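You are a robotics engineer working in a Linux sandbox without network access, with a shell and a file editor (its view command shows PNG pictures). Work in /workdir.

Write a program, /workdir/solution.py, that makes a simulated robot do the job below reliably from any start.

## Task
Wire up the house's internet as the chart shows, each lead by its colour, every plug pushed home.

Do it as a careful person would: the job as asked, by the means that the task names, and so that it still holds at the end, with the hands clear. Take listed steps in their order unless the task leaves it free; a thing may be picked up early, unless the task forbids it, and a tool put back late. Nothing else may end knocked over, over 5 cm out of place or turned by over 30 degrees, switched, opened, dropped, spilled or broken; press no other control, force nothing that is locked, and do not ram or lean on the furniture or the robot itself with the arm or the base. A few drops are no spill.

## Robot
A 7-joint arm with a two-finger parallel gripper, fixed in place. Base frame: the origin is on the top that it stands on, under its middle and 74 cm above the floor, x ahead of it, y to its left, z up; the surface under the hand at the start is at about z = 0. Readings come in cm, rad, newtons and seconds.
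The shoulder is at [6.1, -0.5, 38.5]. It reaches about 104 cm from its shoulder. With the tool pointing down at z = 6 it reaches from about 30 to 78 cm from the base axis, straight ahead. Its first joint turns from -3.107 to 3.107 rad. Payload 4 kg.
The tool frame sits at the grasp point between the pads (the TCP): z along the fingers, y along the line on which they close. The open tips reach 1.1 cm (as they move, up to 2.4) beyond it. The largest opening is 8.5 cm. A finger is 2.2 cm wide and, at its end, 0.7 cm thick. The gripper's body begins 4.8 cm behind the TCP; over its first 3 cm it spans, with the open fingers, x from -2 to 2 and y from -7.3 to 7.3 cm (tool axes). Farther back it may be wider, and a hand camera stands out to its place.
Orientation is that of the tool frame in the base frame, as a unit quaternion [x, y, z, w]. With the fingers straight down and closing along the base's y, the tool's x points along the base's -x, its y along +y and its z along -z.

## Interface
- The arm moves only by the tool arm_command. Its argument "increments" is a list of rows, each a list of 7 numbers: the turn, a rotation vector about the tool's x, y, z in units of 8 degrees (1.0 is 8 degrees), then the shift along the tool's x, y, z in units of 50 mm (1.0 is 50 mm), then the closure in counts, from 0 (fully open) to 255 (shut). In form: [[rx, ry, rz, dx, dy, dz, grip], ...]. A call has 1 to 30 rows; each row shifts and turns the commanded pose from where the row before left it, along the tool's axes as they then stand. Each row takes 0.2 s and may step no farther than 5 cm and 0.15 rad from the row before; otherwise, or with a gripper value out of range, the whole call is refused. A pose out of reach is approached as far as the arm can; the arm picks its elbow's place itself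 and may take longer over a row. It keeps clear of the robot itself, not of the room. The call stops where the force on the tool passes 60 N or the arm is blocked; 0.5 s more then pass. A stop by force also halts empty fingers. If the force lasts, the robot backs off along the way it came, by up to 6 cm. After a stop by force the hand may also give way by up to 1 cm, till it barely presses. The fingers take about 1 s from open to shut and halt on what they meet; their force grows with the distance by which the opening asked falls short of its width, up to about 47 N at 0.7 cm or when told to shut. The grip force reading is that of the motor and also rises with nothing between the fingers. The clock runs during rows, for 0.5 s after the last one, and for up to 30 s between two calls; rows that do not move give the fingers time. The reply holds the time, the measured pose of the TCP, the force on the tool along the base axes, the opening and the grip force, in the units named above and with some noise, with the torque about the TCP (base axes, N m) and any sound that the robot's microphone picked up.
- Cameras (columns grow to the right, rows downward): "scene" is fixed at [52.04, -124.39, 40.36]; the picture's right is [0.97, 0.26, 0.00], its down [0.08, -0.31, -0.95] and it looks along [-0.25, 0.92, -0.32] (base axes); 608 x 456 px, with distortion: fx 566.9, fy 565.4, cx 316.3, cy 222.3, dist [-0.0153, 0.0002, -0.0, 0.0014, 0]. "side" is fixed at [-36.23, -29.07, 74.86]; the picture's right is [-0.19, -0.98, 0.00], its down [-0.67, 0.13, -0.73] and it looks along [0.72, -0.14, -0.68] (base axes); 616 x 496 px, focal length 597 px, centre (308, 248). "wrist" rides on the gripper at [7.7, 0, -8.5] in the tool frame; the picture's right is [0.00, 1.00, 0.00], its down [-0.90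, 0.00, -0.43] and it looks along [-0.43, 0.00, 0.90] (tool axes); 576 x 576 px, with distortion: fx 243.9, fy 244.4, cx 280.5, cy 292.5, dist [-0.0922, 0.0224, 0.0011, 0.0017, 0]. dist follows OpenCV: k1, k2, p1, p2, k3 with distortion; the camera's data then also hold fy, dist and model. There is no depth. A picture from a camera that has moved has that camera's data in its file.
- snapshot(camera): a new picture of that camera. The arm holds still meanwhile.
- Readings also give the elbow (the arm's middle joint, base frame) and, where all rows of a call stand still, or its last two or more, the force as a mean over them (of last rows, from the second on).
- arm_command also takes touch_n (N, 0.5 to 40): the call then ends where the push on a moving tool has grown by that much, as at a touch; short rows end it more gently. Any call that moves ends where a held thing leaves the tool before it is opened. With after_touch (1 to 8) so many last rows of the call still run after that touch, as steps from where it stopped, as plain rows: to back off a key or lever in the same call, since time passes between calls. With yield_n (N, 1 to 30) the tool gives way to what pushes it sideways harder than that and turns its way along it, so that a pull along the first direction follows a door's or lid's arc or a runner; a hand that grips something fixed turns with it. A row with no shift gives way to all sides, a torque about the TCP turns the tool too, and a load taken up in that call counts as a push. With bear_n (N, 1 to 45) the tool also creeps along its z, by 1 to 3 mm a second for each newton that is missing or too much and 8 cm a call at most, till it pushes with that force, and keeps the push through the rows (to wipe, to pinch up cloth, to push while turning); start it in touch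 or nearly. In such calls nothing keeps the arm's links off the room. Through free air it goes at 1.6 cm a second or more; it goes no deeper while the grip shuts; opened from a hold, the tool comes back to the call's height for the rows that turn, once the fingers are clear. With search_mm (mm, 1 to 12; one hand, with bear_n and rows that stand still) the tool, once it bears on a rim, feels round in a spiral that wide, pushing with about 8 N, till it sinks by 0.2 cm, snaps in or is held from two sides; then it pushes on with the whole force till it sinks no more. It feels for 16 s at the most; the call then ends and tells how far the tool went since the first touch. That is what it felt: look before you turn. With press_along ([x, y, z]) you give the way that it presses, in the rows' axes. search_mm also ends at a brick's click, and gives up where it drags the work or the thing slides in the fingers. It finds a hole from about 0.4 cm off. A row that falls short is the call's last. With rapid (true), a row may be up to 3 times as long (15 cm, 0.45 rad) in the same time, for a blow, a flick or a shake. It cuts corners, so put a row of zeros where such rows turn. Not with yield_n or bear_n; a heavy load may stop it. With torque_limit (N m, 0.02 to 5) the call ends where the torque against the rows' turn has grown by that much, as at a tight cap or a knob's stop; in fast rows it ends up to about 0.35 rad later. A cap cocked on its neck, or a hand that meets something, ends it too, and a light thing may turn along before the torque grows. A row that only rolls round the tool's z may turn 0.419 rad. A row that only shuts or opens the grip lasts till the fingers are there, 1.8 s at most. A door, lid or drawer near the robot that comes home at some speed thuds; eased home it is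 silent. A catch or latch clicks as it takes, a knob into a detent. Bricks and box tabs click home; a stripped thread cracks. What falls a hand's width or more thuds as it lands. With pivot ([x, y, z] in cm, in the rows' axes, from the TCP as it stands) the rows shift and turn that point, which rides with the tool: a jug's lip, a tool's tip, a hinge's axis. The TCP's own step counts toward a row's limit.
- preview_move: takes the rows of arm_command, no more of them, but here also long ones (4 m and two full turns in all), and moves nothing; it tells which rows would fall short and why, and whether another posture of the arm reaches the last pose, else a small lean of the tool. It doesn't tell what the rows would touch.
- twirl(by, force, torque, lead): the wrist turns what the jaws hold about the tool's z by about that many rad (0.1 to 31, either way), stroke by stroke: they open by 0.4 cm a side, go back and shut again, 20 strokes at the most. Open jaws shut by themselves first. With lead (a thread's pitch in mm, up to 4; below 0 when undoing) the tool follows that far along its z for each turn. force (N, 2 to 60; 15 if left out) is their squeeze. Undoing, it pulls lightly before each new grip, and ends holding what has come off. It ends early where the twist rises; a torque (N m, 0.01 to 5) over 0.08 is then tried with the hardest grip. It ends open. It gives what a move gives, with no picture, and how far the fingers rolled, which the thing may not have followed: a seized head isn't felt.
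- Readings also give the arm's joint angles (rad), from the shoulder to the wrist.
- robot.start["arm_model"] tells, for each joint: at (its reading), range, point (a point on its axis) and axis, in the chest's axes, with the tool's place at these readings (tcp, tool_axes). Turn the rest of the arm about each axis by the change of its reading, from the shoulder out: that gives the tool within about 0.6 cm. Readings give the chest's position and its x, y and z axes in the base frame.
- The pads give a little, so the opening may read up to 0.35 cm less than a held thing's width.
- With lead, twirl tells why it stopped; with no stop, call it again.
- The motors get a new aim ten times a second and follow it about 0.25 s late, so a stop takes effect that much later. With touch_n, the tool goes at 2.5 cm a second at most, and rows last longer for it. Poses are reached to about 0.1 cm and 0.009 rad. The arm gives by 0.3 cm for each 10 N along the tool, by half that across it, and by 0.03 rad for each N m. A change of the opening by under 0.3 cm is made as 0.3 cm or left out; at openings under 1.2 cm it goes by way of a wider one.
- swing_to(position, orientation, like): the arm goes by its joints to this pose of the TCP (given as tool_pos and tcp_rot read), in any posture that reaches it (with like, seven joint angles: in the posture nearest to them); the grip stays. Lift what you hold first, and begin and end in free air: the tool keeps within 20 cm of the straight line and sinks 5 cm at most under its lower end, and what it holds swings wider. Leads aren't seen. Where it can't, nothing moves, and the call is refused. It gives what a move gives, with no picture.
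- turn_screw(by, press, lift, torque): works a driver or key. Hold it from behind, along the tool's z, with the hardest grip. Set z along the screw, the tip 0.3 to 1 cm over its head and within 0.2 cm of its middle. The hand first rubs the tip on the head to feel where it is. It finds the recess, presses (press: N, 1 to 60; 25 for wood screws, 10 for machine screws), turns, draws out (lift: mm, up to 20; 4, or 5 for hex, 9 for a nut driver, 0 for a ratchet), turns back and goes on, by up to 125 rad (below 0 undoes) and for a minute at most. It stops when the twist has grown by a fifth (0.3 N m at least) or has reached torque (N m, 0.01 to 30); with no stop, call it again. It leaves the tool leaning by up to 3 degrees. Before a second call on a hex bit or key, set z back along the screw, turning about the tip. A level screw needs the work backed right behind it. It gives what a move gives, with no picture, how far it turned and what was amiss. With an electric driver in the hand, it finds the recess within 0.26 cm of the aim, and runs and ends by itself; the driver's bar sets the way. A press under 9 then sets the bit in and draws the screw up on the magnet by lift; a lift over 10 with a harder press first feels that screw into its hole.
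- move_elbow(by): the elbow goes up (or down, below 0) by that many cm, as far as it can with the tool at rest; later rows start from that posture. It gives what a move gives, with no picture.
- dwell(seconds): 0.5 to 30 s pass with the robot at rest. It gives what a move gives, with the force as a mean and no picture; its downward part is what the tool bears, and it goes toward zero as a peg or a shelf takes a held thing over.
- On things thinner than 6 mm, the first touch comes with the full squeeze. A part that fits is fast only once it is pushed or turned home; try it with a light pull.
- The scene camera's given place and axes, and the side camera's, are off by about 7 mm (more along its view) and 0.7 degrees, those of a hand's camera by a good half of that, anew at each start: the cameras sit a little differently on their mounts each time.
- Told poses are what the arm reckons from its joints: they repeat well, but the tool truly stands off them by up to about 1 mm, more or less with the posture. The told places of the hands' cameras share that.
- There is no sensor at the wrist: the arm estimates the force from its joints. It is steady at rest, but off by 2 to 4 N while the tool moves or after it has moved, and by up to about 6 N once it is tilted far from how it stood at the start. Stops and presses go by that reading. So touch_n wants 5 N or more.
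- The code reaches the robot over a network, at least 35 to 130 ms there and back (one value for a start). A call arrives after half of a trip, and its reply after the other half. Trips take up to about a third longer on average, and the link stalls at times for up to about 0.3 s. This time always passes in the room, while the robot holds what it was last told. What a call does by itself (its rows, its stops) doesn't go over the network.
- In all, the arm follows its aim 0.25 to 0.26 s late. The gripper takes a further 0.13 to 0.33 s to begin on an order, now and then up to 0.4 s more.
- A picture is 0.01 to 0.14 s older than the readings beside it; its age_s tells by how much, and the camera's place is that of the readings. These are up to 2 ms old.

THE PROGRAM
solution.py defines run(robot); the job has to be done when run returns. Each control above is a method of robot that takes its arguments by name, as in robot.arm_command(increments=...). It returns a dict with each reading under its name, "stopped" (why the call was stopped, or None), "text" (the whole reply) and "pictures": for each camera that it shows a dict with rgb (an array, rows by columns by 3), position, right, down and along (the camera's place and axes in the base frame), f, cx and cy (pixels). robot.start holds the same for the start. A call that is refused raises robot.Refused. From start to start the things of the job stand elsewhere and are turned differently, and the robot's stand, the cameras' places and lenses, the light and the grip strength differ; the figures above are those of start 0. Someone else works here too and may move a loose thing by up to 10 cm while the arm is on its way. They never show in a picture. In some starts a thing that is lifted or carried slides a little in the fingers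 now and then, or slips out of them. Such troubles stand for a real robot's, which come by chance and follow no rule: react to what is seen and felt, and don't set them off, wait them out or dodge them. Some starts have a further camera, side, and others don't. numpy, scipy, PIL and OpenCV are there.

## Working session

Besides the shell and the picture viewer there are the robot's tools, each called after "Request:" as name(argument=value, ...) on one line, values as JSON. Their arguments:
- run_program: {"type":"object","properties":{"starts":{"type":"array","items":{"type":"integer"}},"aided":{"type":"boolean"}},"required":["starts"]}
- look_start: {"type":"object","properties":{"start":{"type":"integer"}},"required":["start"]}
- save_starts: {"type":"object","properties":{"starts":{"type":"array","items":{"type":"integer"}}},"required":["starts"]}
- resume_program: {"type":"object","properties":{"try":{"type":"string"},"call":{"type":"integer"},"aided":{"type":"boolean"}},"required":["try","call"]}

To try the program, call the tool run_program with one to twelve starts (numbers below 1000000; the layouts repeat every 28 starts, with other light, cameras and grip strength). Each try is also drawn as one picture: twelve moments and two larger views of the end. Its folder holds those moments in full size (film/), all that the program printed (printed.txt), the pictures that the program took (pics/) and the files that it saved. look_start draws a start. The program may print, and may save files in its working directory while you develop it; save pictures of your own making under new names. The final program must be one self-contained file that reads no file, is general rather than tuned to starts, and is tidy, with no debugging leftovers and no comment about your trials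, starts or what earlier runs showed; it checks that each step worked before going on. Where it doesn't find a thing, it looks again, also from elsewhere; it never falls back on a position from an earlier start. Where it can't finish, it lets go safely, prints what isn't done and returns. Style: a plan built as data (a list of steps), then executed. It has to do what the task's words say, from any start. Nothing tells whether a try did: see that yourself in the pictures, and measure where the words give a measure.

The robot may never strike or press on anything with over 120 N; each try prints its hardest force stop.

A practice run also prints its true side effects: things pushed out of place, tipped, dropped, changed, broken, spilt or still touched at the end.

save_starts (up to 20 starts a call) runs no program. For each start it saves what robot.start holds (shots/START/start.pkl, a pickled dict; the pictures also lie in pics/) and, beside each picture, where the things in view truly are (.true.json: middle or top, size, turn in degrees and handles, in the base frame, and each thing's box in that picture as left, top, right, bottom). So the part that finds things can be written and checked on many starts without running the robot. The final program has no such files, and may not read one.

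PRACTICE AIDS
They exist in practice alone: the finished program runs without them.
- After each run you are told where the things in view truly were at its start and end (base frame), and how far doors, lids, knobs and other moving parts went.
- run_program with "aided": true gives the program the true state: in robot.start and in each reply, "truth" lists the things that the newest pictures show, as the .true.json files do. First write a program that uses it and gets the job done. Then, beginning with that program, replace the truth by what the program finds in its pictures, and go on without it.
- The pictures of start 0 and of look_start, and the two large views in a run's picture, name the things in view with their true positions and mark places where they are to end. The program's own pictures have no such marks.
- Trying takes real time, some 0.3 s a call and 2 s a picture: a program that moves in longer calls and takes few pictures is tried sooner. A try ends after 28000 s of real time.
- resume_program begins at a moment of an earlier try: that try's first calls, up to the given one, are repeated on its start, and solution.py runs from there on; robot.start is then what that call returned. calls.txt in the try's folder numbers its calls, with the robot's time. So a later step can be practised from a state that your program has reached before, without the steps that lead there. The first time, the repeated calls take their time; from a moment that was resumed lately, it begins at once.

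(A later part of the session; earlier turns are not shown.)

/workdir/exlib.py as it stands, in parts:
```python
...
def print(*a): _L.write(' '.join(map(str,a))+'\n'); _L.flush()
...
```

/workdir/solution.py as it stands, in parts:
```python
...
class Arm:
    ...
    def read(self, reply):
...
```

View /workdir/runs/047_start1019/film.png

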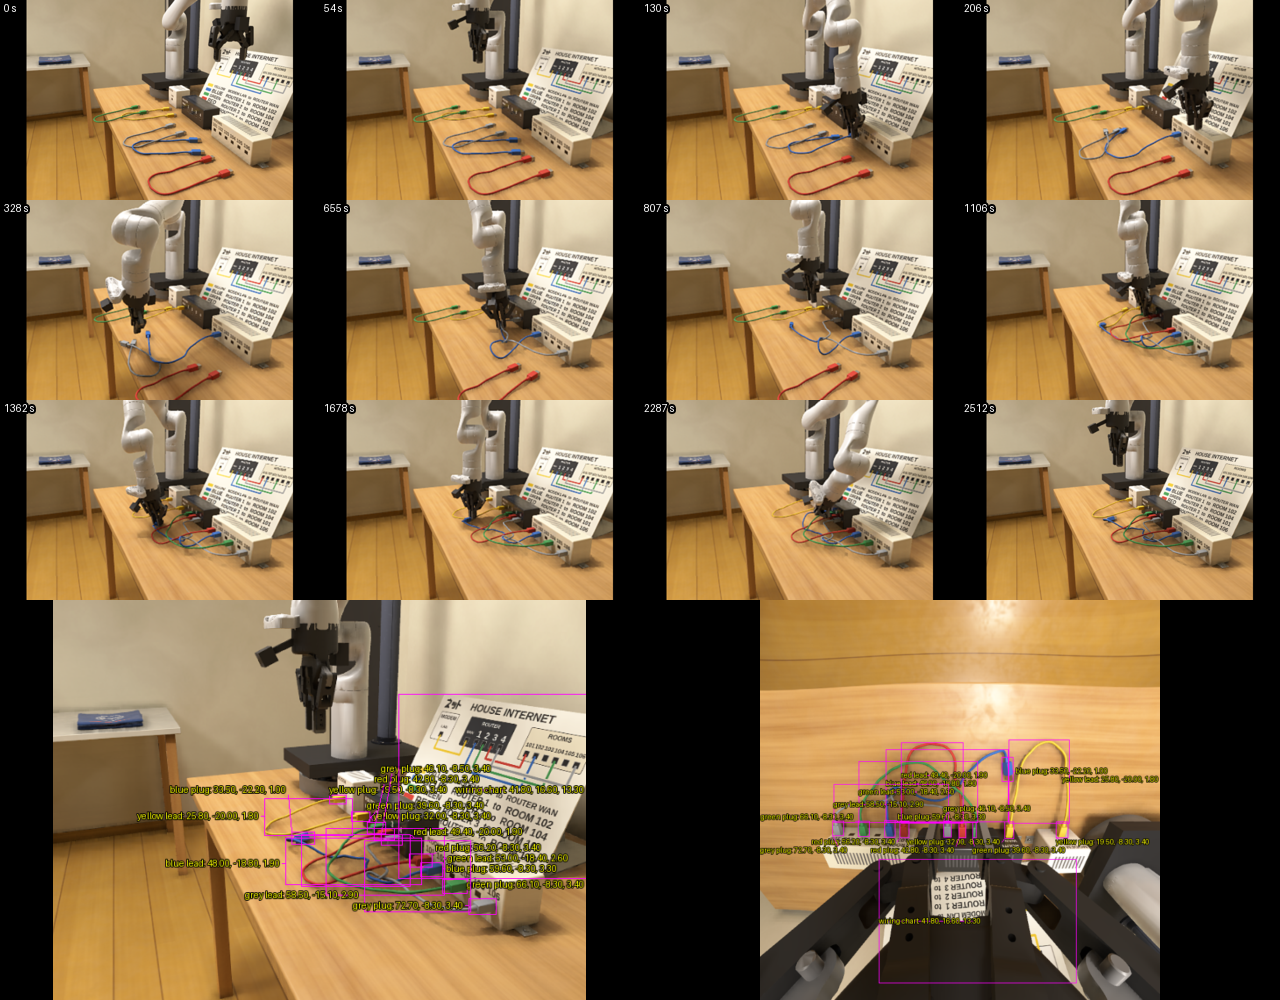

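```bash
cd /workdir && cat ftops.py mkres.py; ls runs/047_start1019; ls runs/047_start1019/pics | wc -l; head -20 runs/047_start1019/calls.txt | cut -c1-200
```

```text
# usage: ftops.py run WANx WANy yaw first last cols cell : stitched top views of a run without log
from ds import *
def load(d):
    out=[]
    for f in sorted(glob.glob('runs/%s/pics/*_wrist.png'%d),key=lambda f:int(os.path.basename(f).split('_')[0]))[1:]:
        out.append((f,json.load(open(f[:-3]+'json'))))
    return out
def site_of(x,y,yaw):
    inward=heading(yaw+90); foot=np.array([x,y,0.])+1.22*inward+7*heading(yaw)
    return Site(row_at(foot,yaw+90))
def view(f,j):
    p=dict(j); p['rgb']=cv2.imread(f)[:,:,::-1].copy(); return View(p)
def top(site,items,z=0.6,cell=0.2,lo=-36,hi=52):
    al,inw=np.arange(lo,hi,cell),np.arange(7,-40,-cell)
    g=site.pose.points(plane_grid(z*UP,heading(0),heading(90),al,inw)); best=np.full(g.shape[:2],1e9); out=np.zeros(g.shape,np.uint8)
    for it in items:
        v=view(*it); d=np.linalg.norm(g-v.place,axis=2); ok=v.sample(np.ones(v.rgb.shape[:2],np.float32),g)>.99
        m=ok&(d<best); out[m]=v.sample(v.rgb,g)[m]; best[m]=d[m]
    out=np.clip(out*(200/np.percentile(out,85)),0,255).astype(np.uint8)
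    return np.ascontiguousarray(out[:,:,::-1])
def groups(P):
    G=[];cur=[]
    for it in P:
        if it[1]['position'][2]>27.5: cur.append(it)
        elif cur: G.append(cur); cur=[]
    return G+[cur]*bool(cur)
if __name__=='__main__':
    a=sys.argv; P=load(a[1]); site=site_of(*map(float,a[2:5])); G=groups(P); print(len(G),'groups')
    ks=eval(a[5]); lo,hi=eval(a[8]) if len(a)>8 else (-36,52)
    cv2.imwrite('tmp/a.png',mont([label(top(site,G[k][::-1],cell=float(a[7]),lo=lo,hi=hi),'#%d pic %s'%(k,os.path.basename(G[k][0][0])[:4])) for k in ks if k<len(G)],int(a[6])))
# resume bodies for runs without a log: mkres.py "[(run,WANx,WANy,yaw,call,[seated labels])]"
from ftops import *
from t_under import CH
out=[]
for d,x,y,yaw,call,seated in eval(sys.argv[1]):
    P=load(d); site=site_of(x,y,yaw); G=groups(P)
    low=[it for it in P[:14] if it[1]['position'][2]<27.5]; views=[view(*it) for it in low]
    fronts,mount=site.fronts,np.zeros(6)
    for reach in (1.3,.4,.25): fronts,mount,seen=adjust(views,fronts,mount,reach)
    t=float(open('runs/%s/calls.txt'%d).read().split('\n')[call-1].split()[1])
    print(d,len(views),len(seen),np.round(fronts['router'].foot,2),t)
    out.append(dict(t=t,fronts={k:(f.foot.tolist(),float(f.yaw)) for k,f in fronts.items()},mount=mount.tolist(),
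        seated={s:c for c,ss in CH.items() for s in ss if s[1] in seated}))
open('body_r.py','w').write('CASES=%r\nCH=%r\n'%(out,{k:tuple(v) for k,v in CH.items()})+'''
def run(robot):
    robot=Spy(robot); job=Electrician(robot); arm=job.arm
    c=min(CASES,key=lambda c:abs(c['t']-robot.start['t']))
    job.site=Site({k:Front(BOXES[k],np.array(v[0]),v[1]) for k,v in c['fronts'].items()})
    job.lookout=Lookout(arm,job.site); job.seated=job.lookout.seated; job.seated.update(c['seated']); job.snapped=set(c['seated'])
    job.chart=job.site.chart=CH; arm.mount=np.array(c['mount']); arm.grip=grip_for(2.7)
    note("site", **fr_state(job.site, arm))
    job.lookout.last_seen.update(green=-15,yellow=-12,red=20,grey=20,blue=10)
    try:
        for step in build_plan(job.chart): perform(job,*step)
    except Exception:
        import traceback; log("FATAL", traceback.format_exc())
    job.finish(); log("END seated", len(job.seated), "snapped", len(job.snapped)); dump()
''')
calls.txt
film
film.png
pics
printed.txt
solution.py
610
1 1.6 s arm_command
2 7.9 s swing_to
3 9.8 s arm_command
4 9.9 s snapshot
5 12.7 s arm_command
6 12.8 s snapshot
7 14.3 s arm_command
8 14.4 s snapshot
9 16.6 s arm_command
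10 16.6 s snapshot
11 18.6 s arm_command
12 18.6 s snapshot
13 20.8 s arm_command
14 20.8 s snapshot
15 23.3 s arm_command
16 23.3 s snapshot
17 25.1 s arm_command
18 25.1 s snapshot
19 26.7 s arm_command
20 26.7 s snapshot
```

```bash
cd /workdir && python ftops.py 047_start1019 32.0 -8.3 0 "range(0,15)" 3 0.15 "(-22,42)"
```

```text
40 groups
```

View /workdir/tmp/a.png

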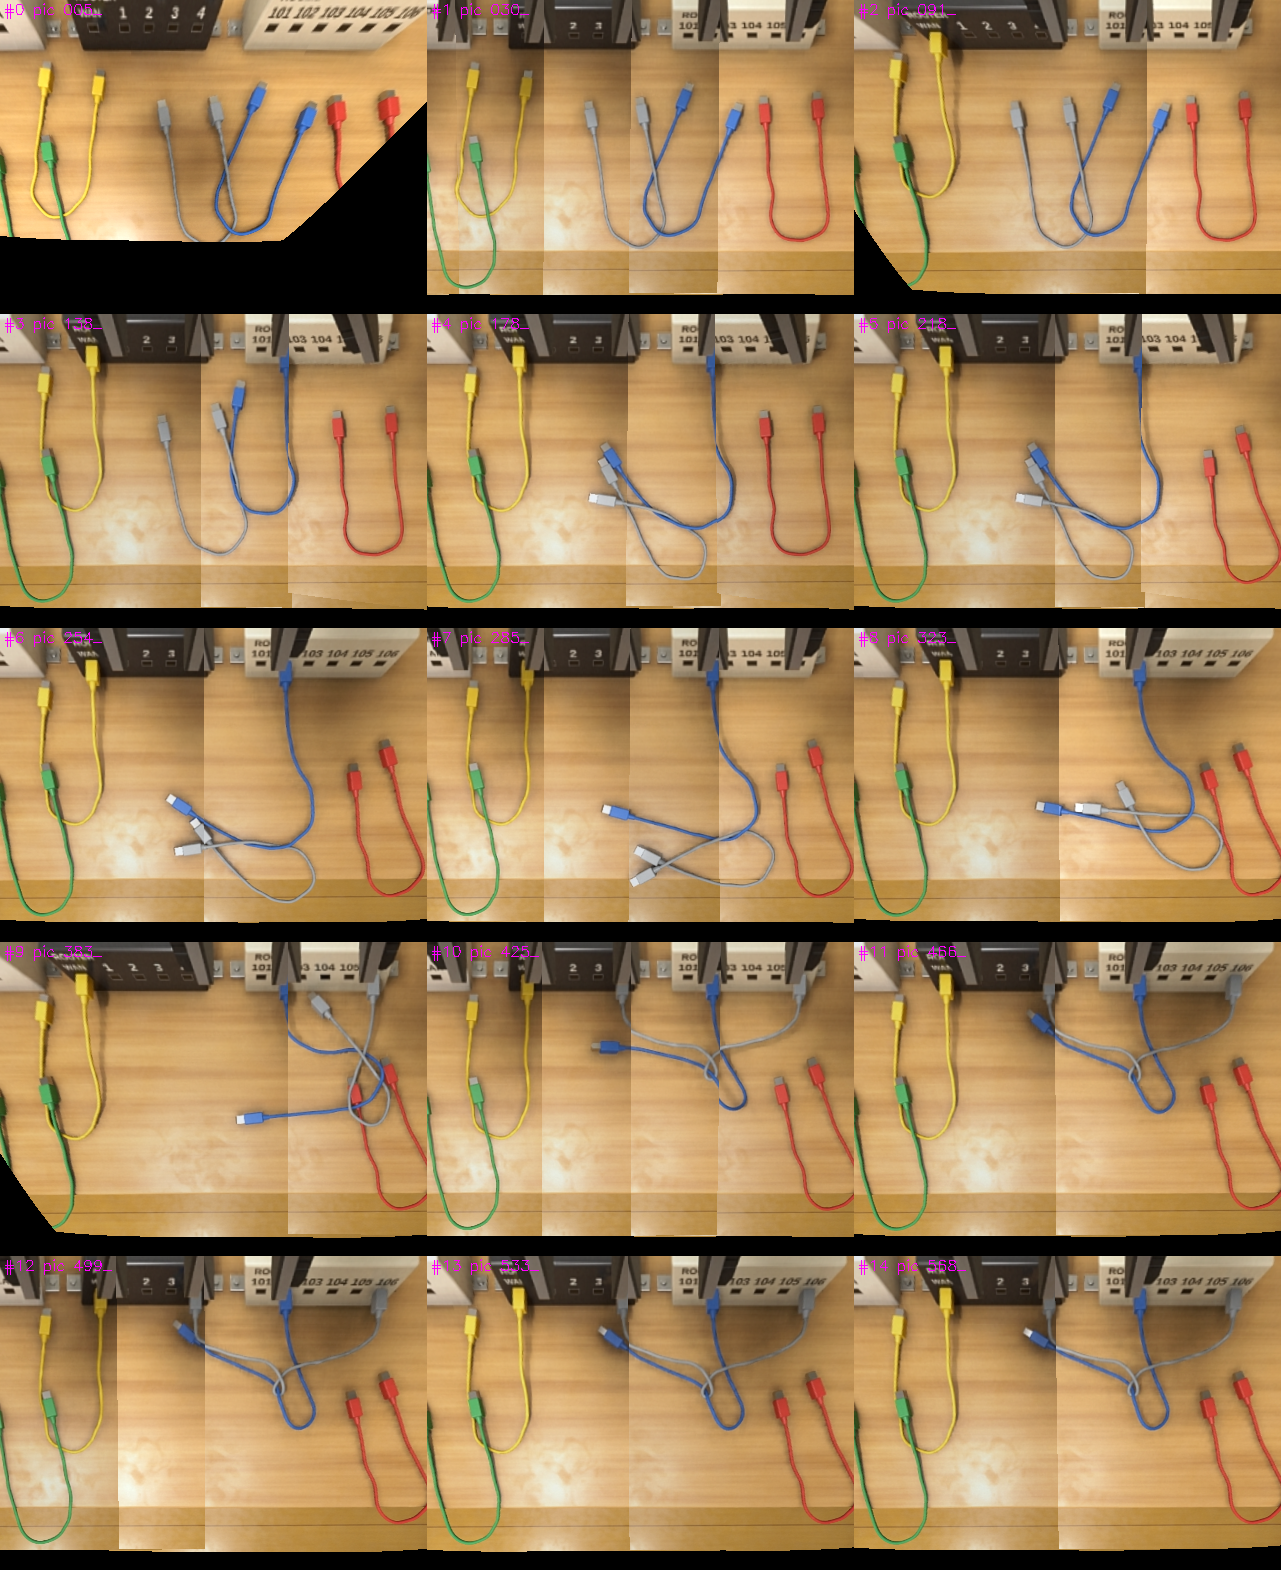

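```bash
cd /workdir && python ftops.py 047_start1019 32.0 -8.3 0 "[1,3,4,6,7,8,9,10]" 3 0.085 "(0,36)"; python - <<'E'
import cv2
a=cv2.imread('/workdir/tmp/a.png'); print(a.shape)
E
```

```text
40 groups
(1659, 1272, 3)
```

View /workdir/tmp/a.png

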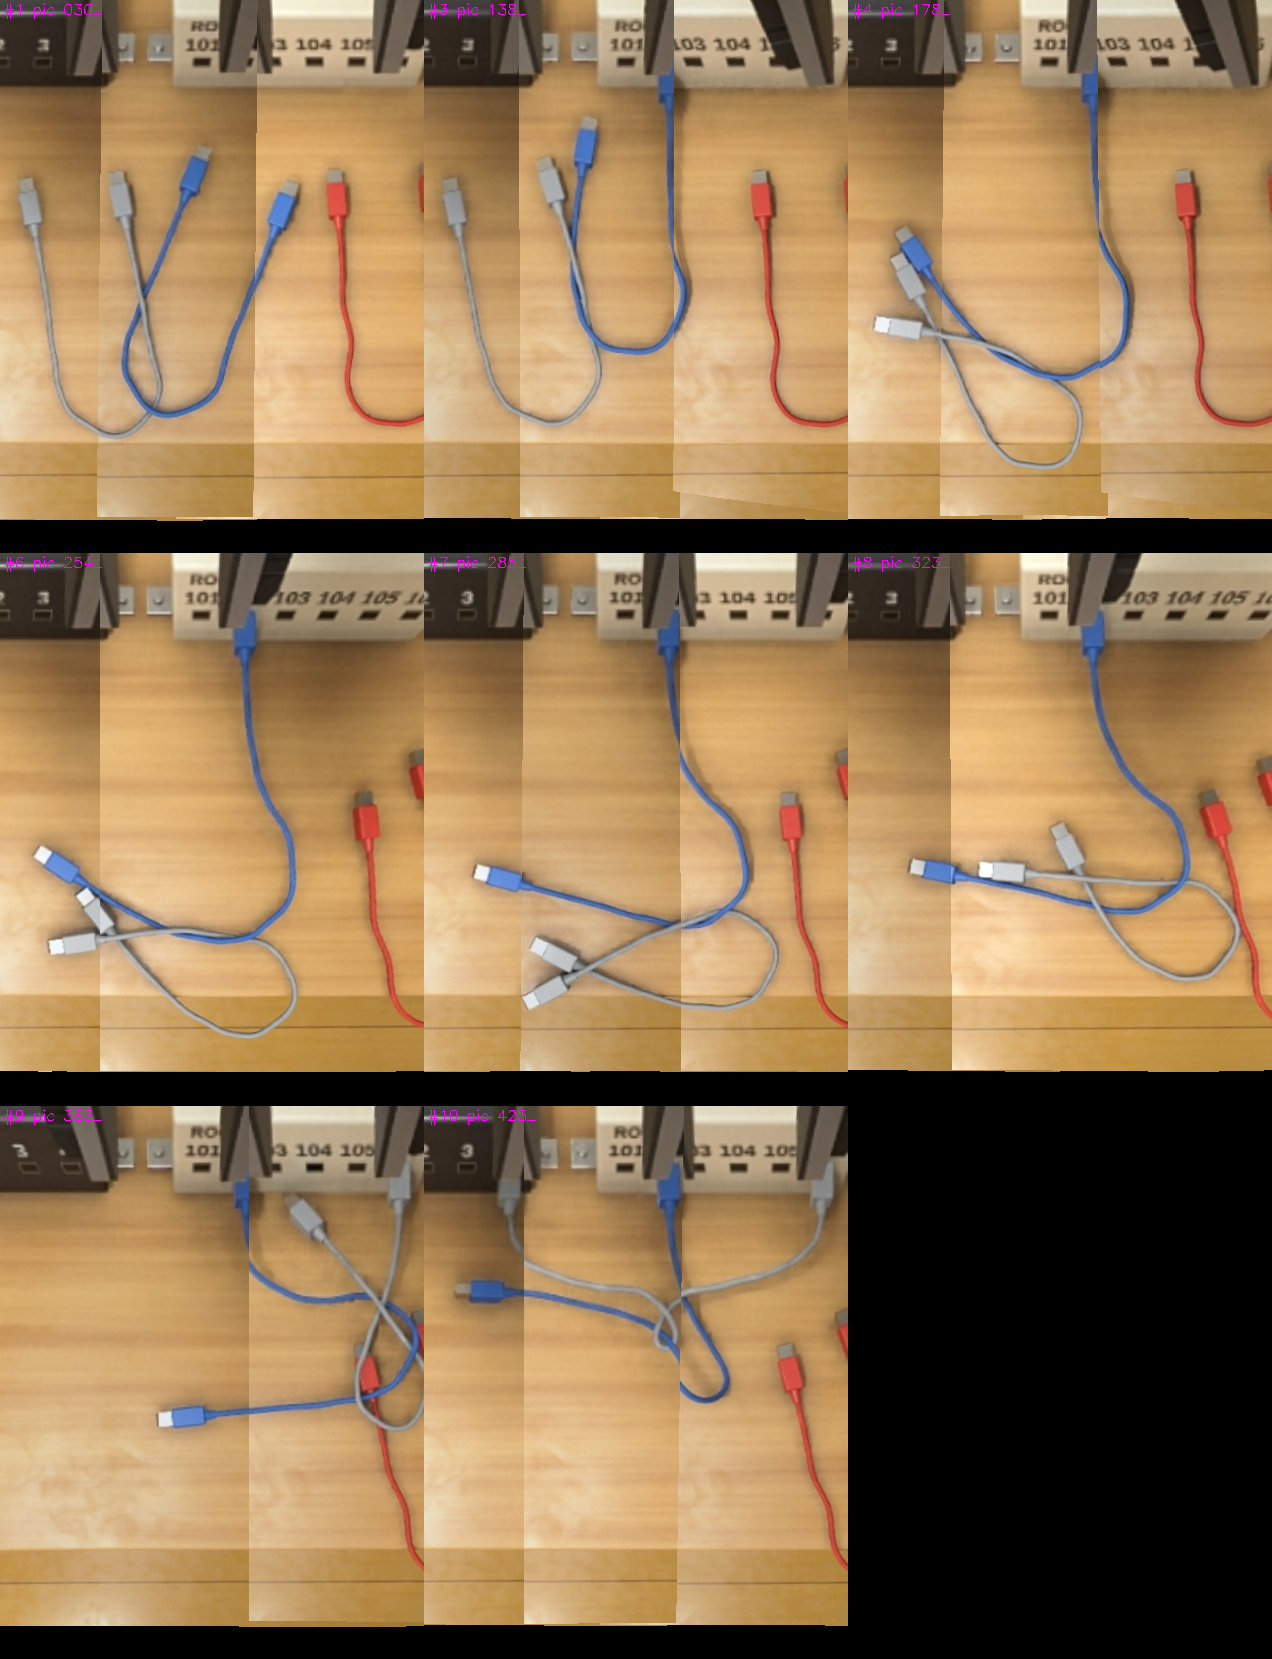

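```bash
cd /workdir && cat > bylay.py <<'E'
import glob,os,re,collections,sys
T=collections.defaultdict(list)
for d in sorted(glob.glob('runs/*_start*')):
    m=re.match(r'runs/(\d+)_start(\d+)$',d)
    if not m: continue
    n,s=int(m[1]),int(m[2])
    if n<int(sys.argv[1]): continue
    try:
        L=open(d+'/calls.txt').read().strip().split('\n'); P=open(d+'/printed.txt').read()
    except Exception: continue
    if 'CASES=' in open(d+'/solution.py').read(): continue
    t=float(L[-1].split()[1]); ok='All ten plugs are home' in P
    T[s%28].append('%03d:%d%s'%(n,t,'' if ok else '!!'))
for k in sorted(T): print(k,' '.join(T[k]))
E
python bylay.py 20
```

```text
0 029:86!! 030:863 041:812 042:959 043:1026
1 029:89!! 030:841 040:3133!! 041:973 041:862 041:1491 041:817 042:1120 042:963 043:2126!!
2 028:688 041:932 042:988 043:938
3 029:85!! 030:1751!! 031:947 031:1083 031:1090 040:1010 042:1223 043:1013
4 022:1046 030:817 031:1090 040:1284 042:1064 047:1000
5 022:1202 029:91!! 030:997 031:838 041:881 042:1146 047:1233
6 028:915 040:1028 042:942 047:931
7 028:834 029:87!! 041:956 042:1139 047:908
8 022:757 030:825 040:835 047:921
9 029:84!! 030:969 041:1606 042:1018 047:1014
10 022:1013 030:919 040:912 047:1257
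11 028:1438 041:1099 047:2511!!
12 028:880 029:87!! 041:930 047:938
13 028:799 040:757 047:760
14 022:1047 029:84!! 030:1014 041:963 047:1009
15 028:816 029:98!! 040:1152 047:904
16 022:985 030:803
17 022:775 029:92!! 031:789
18 022:813 031:808
19 022:938 029:82!! 030:977 031:3181!! 040:936 040:895 042:912
20 028:867 043:992
21 022:3064!! 028:643 043:790
22 022:779 029:86!! 031:809 043:1213
23 028:865 040:905 043:2166!!
24 022:827 031:879 043:888
25 028:930 031:1135 040:1013 042:1240 043:951
26 028:852 031:783 043:1701!!
27 030:908 043:1338
```

```bash
cd /workdir && cat src/p5_leads.py
```

```text
# ------------------------------------------------------------------ seeing the leads

# Tints as log(red / green) and log(blue / green) beside the table's wood.  Each is a line
# through its looks in glare, in plain light, in the table's glow and at a blurred edge.
TINTS = {"wood": [(-0.11, 0.19), (0.03, -0.07), (-0.15, -0.02)],
         "grey": [(-0.28, 0.50), (-0.24, 0.41)],
         "blue": [(-0.45, 0.72), (-0.80, 1.05)],
         "green": [(-0.55, 0.12), (-1.00, -0.08), (-0.60, -0.40), (-0.60, -0.05)],
         "red": [(0.45, 0.35), (0.90, 0.25), (0.65, 0.00)],
         "yellow": [(-0.20, -0.38), (-0.05, -1.20), (0.02, -0.65)]}
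PALE_YELLOW = [(-0.20, -0.10), (-0.12, -0.30)]        # only where it is as bright as the wood


def block(rear, front, width, height):
    return np.array([(x, y * width / 2, z * height / 2)
                     for x in (rear, front) for y in (-1, 1) for z in (-1, 1)])


def ring(x, width):
    angles = np.radians(np.arange(0, 360, 30))
    return np.c_[np.full(12, x), width / 2 * np.cos(angles), width / 2 * np.sin(angles)]


BODY_SHAPE = block(BODY_REAR, BODY_FRONT, PLUG_WIDTH - 0.06, PLUG_HEIGHT - 0.06)
NOSE_SHAPE = block(BODY_FRONT, NOSE_END, 1.17, 0.8)
BOOT_SHAPE = np.r_[ring(BODY_REAR, BOOT_WIDTH + 0.05), ring(BOOT_END, 0.66)]
STAND_SHAPE = np.array([(x, y, z) for x in (-14, 16) for y in (-13, 25) for z in (0, 10)], float)
STUB_SHAPE = np.r_[ring(BOOT_END, CABLE_WIDTH), ring(BOOT_END - 1.0, CABLE_WIDTH)]


def tint_of(view):
    red, green, blue = cv2.split(np.log(cv2.GaussianBlur(view.rgb.astype(np.float32), (0, 0), 0.6) + 6))
    return np.dstack([red - green, blue - green]), np.exp(np.maximum(red, green))


def distance_to_line(points, line):
    line, distances = np.array(line, np.float32), []
    for start, span in zip(line, np.diff(line, axis=0)):
        share = np.clip((points - start) @ span / (span @ span), 0, 1)
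        distances.append(np.linalg.norm(points - start - share[..., None] * span, axis=-1))
    return np.min(distances, axis=0)


def hull_mask(view, points):
    mask = np.zeros(view.rgb.shape[:2], np.uint8)
    ahead = points[(points - view.place) @ view.axes[:, 2] > 1.0]
    if len(ahead) > 2:
        cv2.fillConvexPoly(mask, cv2.convexHull(view.project(ahead).round().astype(np.int32)), 1)
    return mask > 0


def finger_shapes(opening):
    """Convex pieces of the two fingers, in the tool frame."""
    outline = hand_outline(opening)
    pieces = []
    for side in (-1, 1):
        own = outline[(outline[:, 1] * side > 0) & (np.abs(outline[:, 0]) < 2)]
        pad = np.array([(x, side * opening / 2, z) for x in (-1.1, 1.1) for z in (TIP, -2.0)])
        pieces.append(np.r_[own, pad])
    return pieces


class Sight:
    """A hand's picture sorted by colour."""

    def __init__(self, view, hand, opening, site):
        self.view = view
        tint, light = tint_of(view)
        if site.wood is None:
            table = site.pose.points(plane_grid(0, heading(0), heading(90), range(-25, 40), range(-25, -2)))
            site.wood = np.nanmedian(view.sample(np.dstack([tint, light]), table, np.nan), axis=(0, 1))
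        tint = tint - site.wood[:2]
        distances = {name: distance_to_line(tint, line) for name, line in TINTS.items()}
        dull = view.rgb[..., 1] < 0.92 * site.wood[2]
        distances["yellow"] = np.minimum(distances["yellow"], distance_to_line(tint, PALE_YELLOW) + dull)
        nearest = np.argmin(list(distances.values()), axis=0)
        masks = {name: nearest == i for i, name in enumerate(TINTS)}
        fingers = np.any([hull_mask(view, hand.points(piece)) for piece in finger_shapes(opening)], axis=0)
        devices = np.any([hull_mask(view, shape) for shape in site.device_shapes()], axis=0)
        rim = ndimage.binary_dilation(masks["blue"], iterations=2)
        pale = devices | hull_mask(view, STAND_SHAPE) | (cv2.blur(view.rgb[..., 1], (3, 3)) > 238)
        masks["grey"] &= ~rim & ~pale & (light > 0.17 * site.wood[2])

        def soft(mask):
            return cv2.GaussianBlur(mask.astype(np.float32), (0, 0), 0.7)

        self.colour = {name: soft(masks[name] & ~fingers) for name in COLOURS}
        self.fingers, self.devices, self.pale = soft(fingers), soft(devices), soft(pale)

    def others(self, colour):
        """Where the other bright leads show."""
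        return np.clip(sum(self.colour[name] for name in COLOURS if name not in (colour, "grey")), 0, 1)

    def hidden(self, colour):
        """Where something else may lie over a lead of this colour, or look like it."""
        return np.clip(self.others(colour) + self.fingers + (self.pale if colour == "grey" else 0), 0, 1)

    def at(self, image, points, outside=0.0):
        points = np.asarray(points)
        flat = points.reshape(-1, 3)
        padded = np.resize(flat, (-(-len(flat) // 256), 256, 3))
        return self.view.sample(image, padded, outside).ravel()[:len(flat)].reshape(points.shape[:-1])


def plug_pattern(yaw, cell):
    """Weights on a patch of the table: positive where a plug with its cable shows, negative round it."""
    steps = np.arange(-round(5 / cell), round(5 / cell) + 1) * cell
    x, y, _ = np.moveaxis(plane_grid(0, heading(0), heading(90), steps, steps) @ level_frame(yaw), -1, 0)

    def share(rear, front, inner, outer):
        area = (x > rear) & (x < front) & (np.abs(y) >= inner) & (np.abs(y) < outer)
        return area / area.sum()

    pattern = (0.55 * share(BODY_REAR + 0.1, BODY_FRONT - 0.1, 0.3, 0.75)
               + 0.15 * share(BOOT_END, BODY_FRONT, 0, 0.3) + 0.3 * share(-4.4, BOOT_END, 0, 0.25)
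               - 0.5 * share(-1.5, 2.5, 1.3, 2.0) - 0.4 * share(-3.6, -2.0, 0.7, 1.3)
               - 0.3 * share(2.9, 4.0, 0, 0.8))
    return pattern.astype(np.float32)


def spot_plugs(sights, site, colour, seated):
    """Loose plugs of one colour on the table, the likeliest first: (score, pose)."""
    cell = 0.2
    along, inward = np.arange(-50, 56, cell), np.arange(-38, 9, cell)
    grid = site.pose.points(plane_grid(0.85 * UP, heading(0), heading(90), along, inward))
    shown, weight = 0.0, 1e-3
    for sight in sights:
        hidden = np.maximum(sight.hidden(colour), sight.devices)
        for plug in seated:
            hidden = np.maximum(hidden, hull_mask(sight.view, plug.points(block(-3.0, NOSE_END, 2.2, 2.0))))
        trust = (1 - sight.view.sample(hidden, grid, 1.0)) / np.linalg.norm(grid - sight.view.place, axis=2) ** 3
        shown = shown + 3e4 * trust * sight.view.sample(sight.colour[colour], grid)
        weight = weight + 3e4 * trust
    shown = (shown / weight).astype(np.float32)
    yaws = np.arange(0, 360, 10)
    scores = np.array([cv2.filter2D(shown, -1, plug_pattern(yaw, cell)) for yaw in yaws])
    best, found = scores.max(axis=0), []
    best[site.clearance(grid) < 0.5] = 0
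    if colour == "grey":
        best[inward > 0] = 0        # the devices' brackets look like grey plugs
    while len(found) < 4 and best.max() > 0.3:
        row, column = np.unravel_index(best.argmax(), best.shape)
        frame = site.pose.frame @ level_frame(yaws[scores[:, row, column].argmax()])
        plug = Pose(np.r_[grid[row, column, :2], PLUG_HEIGHT / 2], frame)
        found.append((float(best[row, column]), plug))
        x, y, _ = np.moveaxis(plug.local(grid), -1, 0)
        best[(np.abs(x) < 3.5) & (np.abs(y) < 1.5)] = 0
    return found


def depth_inside(view, shape, pixels):
    """How many pixels deep these pixels lie in the outline of a convex shape."""
    corners = view.project(shape)
    corners = corners[cv2.convexHull(corners.astype(np.float32), returnPoints=False)[:, 0]]
    edges = np.roll(corners, -1, axis=0) - corners
    normals = np.c_[-edges[:, 1], edges[:, 0]] / (np.linalg.norm(edges, axis=1, keepdims=True) + 1e-9)
    return (pixels @ normals.T - (corners * normals).sum(axis=1)).min(axis=1)


def fit_plug(sights, colour, guess, slack):
    """The plug's pose whose outline fits the pictures, and the share of its body that shows there.

    slack tells how far it may be from the guess along and about its own axes.
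    """
    slack = np.asarray(slack, float)

    def pose_of(x):
        return guess @ Pose(x[:3], Rotation.from_rotvec(np.radians(x[3:6])).as_matrix())

    def patches_round(plug, margin):
        patches = []
        for sight in sights:
            around = plug.points(block(BOOT_END - 0.9, NOSE_END + margin, 1.6 + 2 * margin, 1.4 + margin))
            rows, columns = np.nonzero(hull_mask(sight.view, around))
            own = sight.colour[colour][rows, columns]
            metal = np.maximum(own, sight.colour["grey"][rows, columns])
            patches.append((sight.view, np.c_[columns, rows], own, metal, 1 - sight.hidden(colour)[rows, columns],
                            1 - sight.pale[rows, columns]))
        return patches

    def layers(view, plug, pixels, swell, blur):
        return [0.5 + 0.5 * np.tanh((depth_inside(view, plug.points(shape), pixels) + swell) / blur)
                for shape in (BODY_SHAPE, BOOT_SHAPE, STUB_SHAPE, NOSE_SHAPE)]

    def errors(x, patches, blur):
        plug, parts = pose_of(x), [2 * x[:6] / slack, [2 * x[6] / 0.4]]
        for view, pixels, own, metal, known, plain in patches:
            body, boot, stub, nose = layers(view, plug, pixels, x[6], blur)
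            painted = np.maximum(np.maximum(body, boot), stub)
            nose = nose * (1 - painted)
            parts.append(known * (painted - own) * (1 - nose if colour == "grey" else 1))
            parts.append(0.4 * known * plain * (painted + nose - metal))
        return np.concatenate(parts)

    x = np.zeros(7)
    for margin, blur in ((1.2, 3.0), (0.6, 1.0)):
        patches = patches_round(pose_of(x), margin)
        x = least_squares(errors, x, args=(patches, blur), x_scale=[0.1] * 3 + [2.0] * 3 + [0.5],
                          ftol=1e-4, max_nfev=25).x
    plug, shared, either = pose_of(x), 0.0, 1e-6
    for view, pixels, own, _, known, _ in patches:
        body, boot, stub, nose = layers(view, plug, pixels, x[6], 1.0)
        painted = np.maximum(np.maximum(body, boot), stub)
        known = known * (1 - nose * (1 - painted))
        shared += (known * np.minimum(painted, own)).sum()
        either += (known * np.maximum(painted, own)).sum()
    return plug, shared / either


def top_edges():
    """The edges round the upper face of the body and of the nose, in halves."""
    def halves(*corners):
        return [(start + (end - start) * a, start + (end - start) * b)
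                for start, end in zip(np.array(corners), np.array(corners[1:]))
                for a, b in ((0.1, 0.5), (0.5, 0.9))]

    y, z = PLUG_WIDTH / 2 - 0.04, PLUG_HEIGHT / 2 - 0.03
    rear, front = BODY_REAR + 0.04, BODY_FRONT - 0.03
    body = halves((rear, y, z), (front, y, z), (front, -y, z), (rear, -y, z), (rear, y, z))
    nose = halves((1.7, 0.57, 0.38), (2.5, 0.57, 0.38), (2.5, -0.57, 0.38), (1.7, -0.57, 0.38))
    return np.array(body + nose)


def sharpen_plug(sights, colour, guess, slack):
    """Refine a plug's pose on the sharp edges of its upper faces."""
    edges, slack = top_edges(), np.asarray(slack, float)
    steps = np.arange(-5, 5.01, 0.25)
    layers = [(sight, np.sqrt(sight.view.rgb.astype(np.float32)), sight.others(colour)) for sight in sights]

    def pose_of(x):
        return guess @ Pose(x[:3], Rotation.from_rotvec(np.radians(x[3:6])).as_matrix())

    def edge_marks(sight, image, covered, plug, spread):
        ends = sight.view.project(plug.points(edges))
        normals = unit(ends[:, 1] - ends[:, 0])[:, ::-1] * [1, -1]
        line = ends[:, :1] + (ends[:, 1:] - ends[:, :1]) * np.linspace(0, 1, 8)[:, None]
        grid = (line[:, :, None] + steps[:, None] * normals[:, None, None]).astype(np.float32)
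        grid = grid.reshape(-1, len(steps), 2)
        profiles = cv2.remap(image, grid, None, cv2.INTER_CUBIC).reshape(len(edges), 8, len(steps), 3)
        slope = ndimage.gaussian_filter1d(profiles.mean(axis=1), 2.0, axis=1, order=1)
        strength = np.linalg.norm(slope, axis=2) * 4
        best = np.argmax(strength * np.exp(-0.5 * (steps / spread) ** 2), axis=1)
        for _ in range(4):
            near = np.clip(best[:, None] + [-1, 0, 1], 0, len(steps) - 1)
            best = near[np.arange(len(edges)), np.take_along_axis(strength, near, 1).argmax(axis=1)]
        weights = np.clip(strength[np.arange(len(edges)), best] / 0.8, 0, 1)
        weights *= 1 - sight.at(covered, plug.points(edges.mean(axis=1)), 1.0)
        return sight.view, ends.mean(axis=1) + steps[best, None] * normals, normals, weights

    def errors(x, marks):
        middles = pose_of(x).points(edges.mean(axis=1))
        return np.concatenate([0.3 * x / slack, *[
            weights * ((view.project(middles) - pixels) * normals).sum(axis=1)
            for view, pixels, normals, weights in marks]])

    x = np.zeros(6)
    for spread in (2.5, 1.5, 1.0):
        marks = [edge_marks(*layer, pose_of(x), spread) for layer in layers]
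        x = least_squares(errors, x, args=(marks,), loss="cauchy", f_scale=0.5, x_scale=slack).x
    return pose_of(x)


def top_fit(sight, colour, seat, gaps):
    """How well the ends and the colour of a plug's top fit a picture, if it stands out by these gaps."""
    image = cv2.GaussianBlur(np.sqrt(sight.view.rgb.astype(np.float32)), (0, 0), 0.7)
    way = unit(np.diff(sight.view.project(seat.points([[0, 0, 0], [1, 0, 0]])), axis=0)[0])
    slope = np.linalg.norm(cv2.Sobel(image, -1, 1, 0, scale=way[0] / 8)
                           + cv2.Sobel(image, -1, 0, 1, scale=way[1] / 8), axis=2)

    def mean_at(values, xs):
        top = np.array([(x, y, PLUG_HEIGHT / 2 - 0.03) for x in xs for y in (-0.3, -0.1, 0.1, 0.3)])
        return sight.at(values, seat.points(top - gaps[:, None, None] * [1, 0, 0])).mean(axis=1)

    rear, front = (np.tanh(mean_at(slope, [x]) / 0.6) for x in (BODY_REAR + 0.04, BODY_FRONT - 0.03))
    own = np.maximum(sight.colour[colour], sight.pale) if colour == "grey" else sight.colour[colour]
    beyond = 0.0 if colour == "grey" else mean_at(own, [BODY_FRONT + 0.2, BODY_FRONT + 0.4])
    return rear + front + 2 * mean_at(own, np.linspace(BODY_REAR, BODY_FRONT - 0.2, 6)) - beyond


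def seat_gap(sights, colour, seat):
    """How far a plug stands out from being home in its socket, or None if it is not there."""
    gaps = np.arange(-0.1, 1.3, 0.04)
    fits = [top_fit(sight, colour, seat, gaps) for sight in sights]
    gap = gaps[np.argmax(np.mean(fits, axis=0) - 0.1 * np.abs(gaps))]
    spine = seat.points([(x - gap, 0, 0.2) for x in np.linspace(BOOT_END - 0.5, BODY_FRONT - 0.5, 20)])
    own = np.array([sight.at(sight.colour[colour], spine) for sight in sights])
    known = 1 - np.array([sight.at(sight.hidden(colour), spine, 1.0) for sight in sights])
    return float(gap) if (own * known).sum() > (0.6 if colour == "grey" else 0.4) * known.sum() else None


def trace_cable(sights, colour, plug, length=16.0, step=0.5):
    """Points along a plug's cable from its boot on, as far as the pictures show it."""
    images = [(sight, np.maximum(cv2.GaussianBlur(sight.colour[colour], (0, 0), 1.2),
                                 0.45 * sight.hidden(colour))) for sight in sights]
    bends = np.array([(side, up) for side in np.linspace(-0.24, 0.24, 7) for up in (-0.1, 0.0, 0.1)])
    offsets = lattice([0.0], np.linspace(-0.6, 0.6, 7), np.linspace(-0.6, 0.6, 3))
    paths = plug.points(offsets + [BOOT_END, 0, 0])[:, None]
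    ways = np.tile(-plug.frame[:, 0], (len(paths), 1))
    totals, marks = -2.0 * np.sum(offsets ** 2, axis=1), np.zeros((len(paths), 0))
    for _ in range(round(length / step)):
        sides = unit(np.cross(UP, ways))
        onward = unit(ways[:, None] + bends[:, :1] * sides[:, None] + bends[:, 1:] * UP).reshape(-1, 3)
        parent = np.repeat(np.arange(len(ways)), len(bends))
        ends = paths[parent, -1] + step * onward
        ends[:, 2] = np.clip(ends[:, 2], CABLE_WIDTH / 2, 9.0)
        onward = unit(ends - paths[parent, -1])
        shown = np.average([sight.at(image, ends, 0.45) for sight, image in images], axis=0,
                           weights=[np.linalg.norm(ends - sight.view.place, axis=1) ** -4 for sight in sights])
        scores = totals[parent] + shown - 2.5 * np.sum((onward - ways[parent]) ** 2, axis=1)
        order = np.argsort(-scores)
        _, distinct = np.unique(np.c_[ends * 8, onward * 8][order].round(), axis=0, return_index=True)
        kept = order[np.sort(distinct)[:120]]
        paths = np.concatenate([paths[parent[kept]], ends[kept, None]], axis=1)
        ways, totals, marks = onward[kept], scores[kept], np.c_[marks[parent[kept]], shown[kept]]
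    return paths[0, :np.argmax(np.cumsum(np.r_[0, marks[0] - 0.55])) + 1]


def crossings(sights, colour, plug, length):
    """The leads that lie across the cable behind a plug, each with the place where it first does."""
    cable = trace_cable(sights, colour, plug, length + 12.0)[:round(2 * length)]
    if len(cable) < 3:
        return {}
    line = np.linspace(cable[:-1], cable[1:], 5, endpoint=False, axis=1).reshape(-1, 3)
    sides = np.repeat(unit(np.cross(UP, np.diff(cable, axis=0))), 5, axis=0)
    band = line[:, None] + sides[:, None] * np.linspace(-0.4, 0.4, 7)[:, None]
    weights = [np.linalg.norm(line - sight.view.place, axis=1) ** -4 * (1.001 - sight.at(sight.fingers, line, 1.0))
               for sight in sights]
    shown = {name: np.average([sight.at(sight.colour[name], band).max(axis=1) for sight in sights], 0, weights)
             for name in COLOURS}
    covered = {name: shown[name] - shown[colour] > 0.5 for name in COLOURS}
    return {name: line[along.argmax()] for name, along in covered.items() if along.any()}
```

```bash
cd /workdir && cat ds.py tops.py t_under.py t_under4.py; cat dev_head.py | head -80; grep -n "CABLE_\|^COLOURS" src/p1_base.py src/p2_row.py src/p3_arm.py
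```

```text
import pickle,glob,os,sys,json,time
from mont import mont
exec(''.join(open(f).read() for f in sorted(glob.glob('src/p[0-9]*.py'))))
class Run:
    def __init__(s,d):
        s.d=d=sorted(glob.glob('runs/'+d))[-1] if not d.startswith('runs') else d
        s.rec=pickle.load(open(d+'/rec.pkl','rb')); s.notes=s.rec['notes']; s.snaps=s.rec['snaps']
        s.files=[f for f in sorted(glob.glob(d+'/pics/*.png'),key=lambda f:int(os.path.basename(f).split('_')[0])) if not os.path.basename(f).startswith('000')]
        st=[n for n in s.notes if n['kind']=='site']
        s.mount=np.zeros(6)
        if st:
            s.mount=st[0]['mount']; s.site=Site({k:Front(BOXES[k],*v) for k,v in st[0]['fronts'].items()})
    def view(s,i):
        p=dict(s.snaps[i]['pic']); p['rgb']=cv2.imread(s.files[i])[:,:,::-1].copy(); return View(p).remount(s.mount)
    def of(s,kind): return [n for n in s.notes if n['kind']==kind]
def crop(v,c,r=45,z=2,img=None):
    x,y=np.round(v.project(c)).astype(int); im=v.rgb[:,:,::-1] if img is None else img
    im=cv2.copyMakeBorder(np.ascontiguousarray(im),300,300,300,300,0)
    return cv2.resize(im[y+300-r:y+300+r,x+300-r:x+300+r],None,fx=z,fy=z,interpolation=cv2.INTER_CUBIC)
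def label(im,t): cv2.putText(im,str(t),(3,14),0,.5,(255,0,255),1); return im
def _sight(r,i):
    s=r.snaps[i]; hand=Pose(np.array(s['tool'][0],float),Rotation.from_quat(s['tool'][1]).as_matrix())
    return Sight(r.view(i),hand,s['width'],r.site)
Run.sight=_sight
PAL={'yellow':(0,220,240),'green':(0,200,0),'red':(0,0,255),'blue':(255,80,0),'grey':(200,200,200)}
def painted(s):
    im=sum(s.colour[c][...,None]*np.array(PAL[c]) for c in COLOURS)+s.fingers[...,None]*np.array([60,0,60])+s.devices[...,None]*np.array([0,40,40])
    return np.clip(im,0,255).astype(np.uint8)
def outline(im,v,plug,col=(255,0,255),z=1,o=(0,0)):
    for sh in (BODY_SHAPE,BOOT_SHAPE,NOSE_SHAPE):
        p=((v.project(plug.points(sh))-o+.5)*z-.5); cv2.polylines(im,[cv2.convexHull((p*16).astype(np.int32))],True,col,1,cv2.LINE_AA,4)
    return im
def cropfit(v,plug,r=42,z=2,img=None):
    o=np.round(v.project(plug.place))-r
    return outline(crop(v,plug.place,r,z,img),v,plug,z=z,o=o)
def ypr(p): return np.round(Rotation.from_matrix(p.frame).as_euler('ZYX',degrees=True),1)
def log(*a): print(*[np.round(x,2) if isinstance(x,(np.ndarray,float)) else x for x in a])
def note(*a,**k): pass
def trace(*a,**k): pass
# usage: tops.py "[(run,[snap idx of first overview,...])]" : stitched top views at the start of attempts
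from ds import *
import re
def top(r,idx,z=0.6,cell=0.2):
    al,inw=np.arange(-36,52,cell),np.arange(7,-33,-cell)
    g=r.site.pose.points(plane_grid(z*UP,heading(0),heading(90),al,inw)); best=np.full(g.shape[:2],1e9); out=np.zeros(g.shape,np.uint8)
    for i in idx:
        v=r.view(i); d=np.linalg.norm(g-v.place,axis=2); ok=v.sample(np.ones(v.rgb.shape[:2],np.float32),g)>.99
        m=ok&(d<best); out[m]=v.sample(v.rgb,g)[m]; best[m]=d[m]
    out=np.clip(out*(200/np.percentile(out,85)),0,255).astype(np.uint8)
    return np.ascontiguousarray(out[:,:,::-1])
def attempts(r):
    t=open(r.d+'/log.txt').read()
    return [(m.group(1),int(m.group(2))) for m in re.finditer(r'^(\w+) t \d+ snap (\d+)',t,re.M)]
if __name__=='__main__':
    ims=[]
    for d,ks in eval(sys.argv[1]):
        r=Run(d); A=attempts(r)+[('end',len(r.snaps)-1)]
        for k in ks:
            c,i=A[k]; idx=[i]
            if c!='end':
                hi=lambda j: j<len(r.snaps) and r.snaps[j]['pic']['position'][2]>27.5
                while hi(i): i+=1
                idx=[]
                while i>0 and hi(i-1): i-=1; idx.append(i)
            ims.append(label(top(r,[j for j in idx if j<len(r.snaps)],cell=float(sys.argv[3]) if len(sys.argv)>3 else .2),'%s #%d %s'%(d[9:],k,c)))
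    cv2.imwrite('tmp/a.png',mont(ims,int(sys.argv[2]) if len(sys.argv)>2 else 3))
from ds import *
import re
CH={'grey':[('router','4'),('rooms','106')],'blue':[('router','1'),('rooms','102')],'green':[('router','2'),('rooms','104')],'red':[('router','3'),('rooms','101')],'yellow':[('modem','LAN'),('router','WAN')]}
def atts(r):
    t=open(r.d+'/log.txt').read(); ms=list(re.finditer(r'^(\w+) t \d+ snap (\d+).*',t,re.M)); seated={}
    for k,m in enumerate(ms):
        body=t[m.start():ms[k+1].start() if k+1<len(ms) else len(t)]
        f=re.search(r'\n  for (\w+)',body)
        yield k,m.group(1),int(m.group(2)),(int(ms[k+1].group(2)) if k+1<len(ms) else 9999),f and f.group(1),dict(seated),body
        if f and ('heard: snap' in body or 'secure' in body) and 'not stayed' not in body: seated[f.group(1)]=m.group(1)
def overviews_before(r,i):
    hi=lambda j: j<len(r.snaps) and r.snaps[j]['pic']['position'][2]>27.5
    while hi(i): i+=1
    idx=[]
    while i>0 and hi(i-1): i-=1; idx.append(i)
    return idx
if __name__=='__main__':
  out=[];tot=0
  for d in sorted(glob.glob('runs/04[012]_*')+glob.glob('runs/03[01]_*')+glob.glob('runs/028_*')):
    r=Run(d); ex=r.of('examine')
    for k,c,i0,i1,sock,seated,body in atts(r):
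        e=[n for n in ex if i0<n['snap']<=i1 and n['colour']==c]
        if not e: continue
        tot+=1
        plug=Pose(e[0]['place'],e[0]['frame'])
        for o,ss in CH.items():
            if o!=c and all(s[1] in seated for s in ss):
                way=r.site.cable_way(ss); p=r.site.pose.local(plug.place)[:2]
                depth=cv2.pointPolygonTest(way,p.tolist(),True)
                if depth>-2: out.append((d,k,c,sock,o,round(depth,1),i0,e[0]['snap'],e[0]['n'],plug.place,plug.frame))
  pickle.dump(out,open('tmp/under.pkl','wb')); print(tot,len(out))
  import collections; print(collections.Counter((o[2],o[3],o[4]) for o in out))
from t_under import *
C=pickle.load(open('tmp/under0.pkl','rb'))+pickle.load(open('tmp/under1.pkl','rb'))
for c in sorted(C,key=lambda c:(c[2],c[4],c[0],c[1])):
    d,k,col,sock,o,depth,i0,i1,n,pl,fr,a,b=c
    if b is None: continue
    r=Run(d); r.sight(r.of('site')[0]['snap']); r.site.chart={k:tuple(v) for k,v in CH.items()}
    L=Lookout(None,r.site); A=list(atts(r))[k]
    L.seated={s:c2 for c2,ss in CH.items() for s in ss if s[1] in A[5]}
    L.overviews={i:r.sight(i) for i in overviews_before(r,i0)}
    s=[s for s in CH[col] if s[1]==sock][0]; other=[x for x in CH[col] if x!=s][0]; plug=Pose(pl,fr)
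    mate=r.site.seat(other).place if other in L.seated else max(L.plugs_in_view(col,.5)[:2],key=lambda p:np.linalg.norm(p.place-pl)).place
    print(d[5:],k,col,sock,o,depth,b,'->',round(L.pinned_length(End(col,s,plug,mate,True,1)),1))
# ---- development harness
import pickle as _pk, time as _tm
_LOG = open('log.txt', 'w'); _REC = {'snaps': [], 'notes': [], 'calls': [], 'trace': []}
def _fmt(a): return ' '.join(str(np.round(x, 2).tolist()) if isinstance(x, (np.ndarray, float, np.floating)) else str(x) for x in a)
def log(*a):
    _LOG.write(_fmt(a) + '\n'); _LOG.flush()
def trace(*a): _REC['trace'].append((len(_REC['snaps']), _fmt(a)))
def note(kind, **kw):
    _REC['notes'].append(dict(kind=kind, snap=len(_REC['snaps']), **kw))
_KEYS = ('t','tool_pos','tcp_rot','force','mean force','wrist_torque','width','finger_force','joint angles','elbow','chest position','chest axes',"joints allow a turn about the tool's z of",'stops so far')
class Spy:
    def __init__(s, r, drop_side=False):
        s._r = r; s.start = dict(r.start); s.Refused = r.Refused; s.truth = r.start.get('truth'); s.n = 0; s.last = r.start; s.seen = set()
        if drop_side: s.start['pictures'] = {k: v for k, v in r.start['pictures'].items() if k != 'side'}
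    def __getattr__(s, name):
        f = getattr(s._r, name)
        def g(**kw):
            s.n += 1
            rep = f(**kw)
            if name == 'snapshot':
                s.truth = rep.get('truth')
                _REC['snaps'].append(dict(call=s.n, truth=s.truth, cam=kw['camera'], tool=(s.last['tool_pos'], s.last['tcp_rot']), width=s.last['width'], pic={k: v for k, v in rep['pictures'][kw['camera']].items() if k != 'rgb'}))
            elif name != 'preview_move':
                s.last = rep
                _REC['calls'].append((s.n, name, rep['t'], rep['tool_pos'], rep['tcp_rot'], rep['force'], rep['width'], rep['joint angles'], rep['elbow'], rep['stopped']))
                ex = []
                for l in rep['text'].split('\n'):
                    if l.split(':')[0] in _KEYS or (('hardest' in l or 'leant' in l) and l in s.seen): continue
                    s.seen.add(l); ex.append(l.replace('the force on the tool changed by as much as was asked', 'touch').split('; the commanded')[0][:130])
                if ex: log('    [%d %s]' % (s.n, name[:4]), ' | '.join(ex))
            elif 'would fall short' in rep: _REC['trace'].append((len(_REC['snaps']), 'preview ' + str(rep['would fall short'])[:300]))
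            return rep
        return g
def dump(): _pk.dump(_REC, open('rec.pkl', 'wb'))
def fr_state(site, arm): return dict(fronts={k: (f.foot, f.yaw) for k, f in site.fronts.items()}, mount=arm.mount)

def vs_truth(job, colour, plug):
    ts = [t for t in (job.robot.truth or []) if t['name'] == colour + ' plug']
    if not ts: return ''
    t = min(ts, key=lambda t: np.linalg.norm(t['centre'] - plug.place))
    d = plug.local(t['centre']) - [0.06, 0, 0]; dy = (t['yaw'] + 90 - yaw_of(plug.frame[:, 0]) + 90) % 180 - 90
    if np.abs(d).max() < 0.15 and abs(dy) < 3.5: return 'ok'
    return 'TRUE d=%s yaw%+.0f tilt%d' % (np.round(d, 2).tolist(), dy, t['tilt'])
def dev_held(job, colour):
    job.arm.look(); v = vs_truth(job, colour, job.arm.pose @ job.held)
    if v not in ('ok', ''): log('  held', v)
src/p1_base.py:48:COLOURS = ("grey", "blue", "red", "green", "yellow")
src/p1_base.py:53:BOOT_WIDTH, CABLE_WIDTH, CABLE_LENGTH = 0.93, 0.45, 40.0
```

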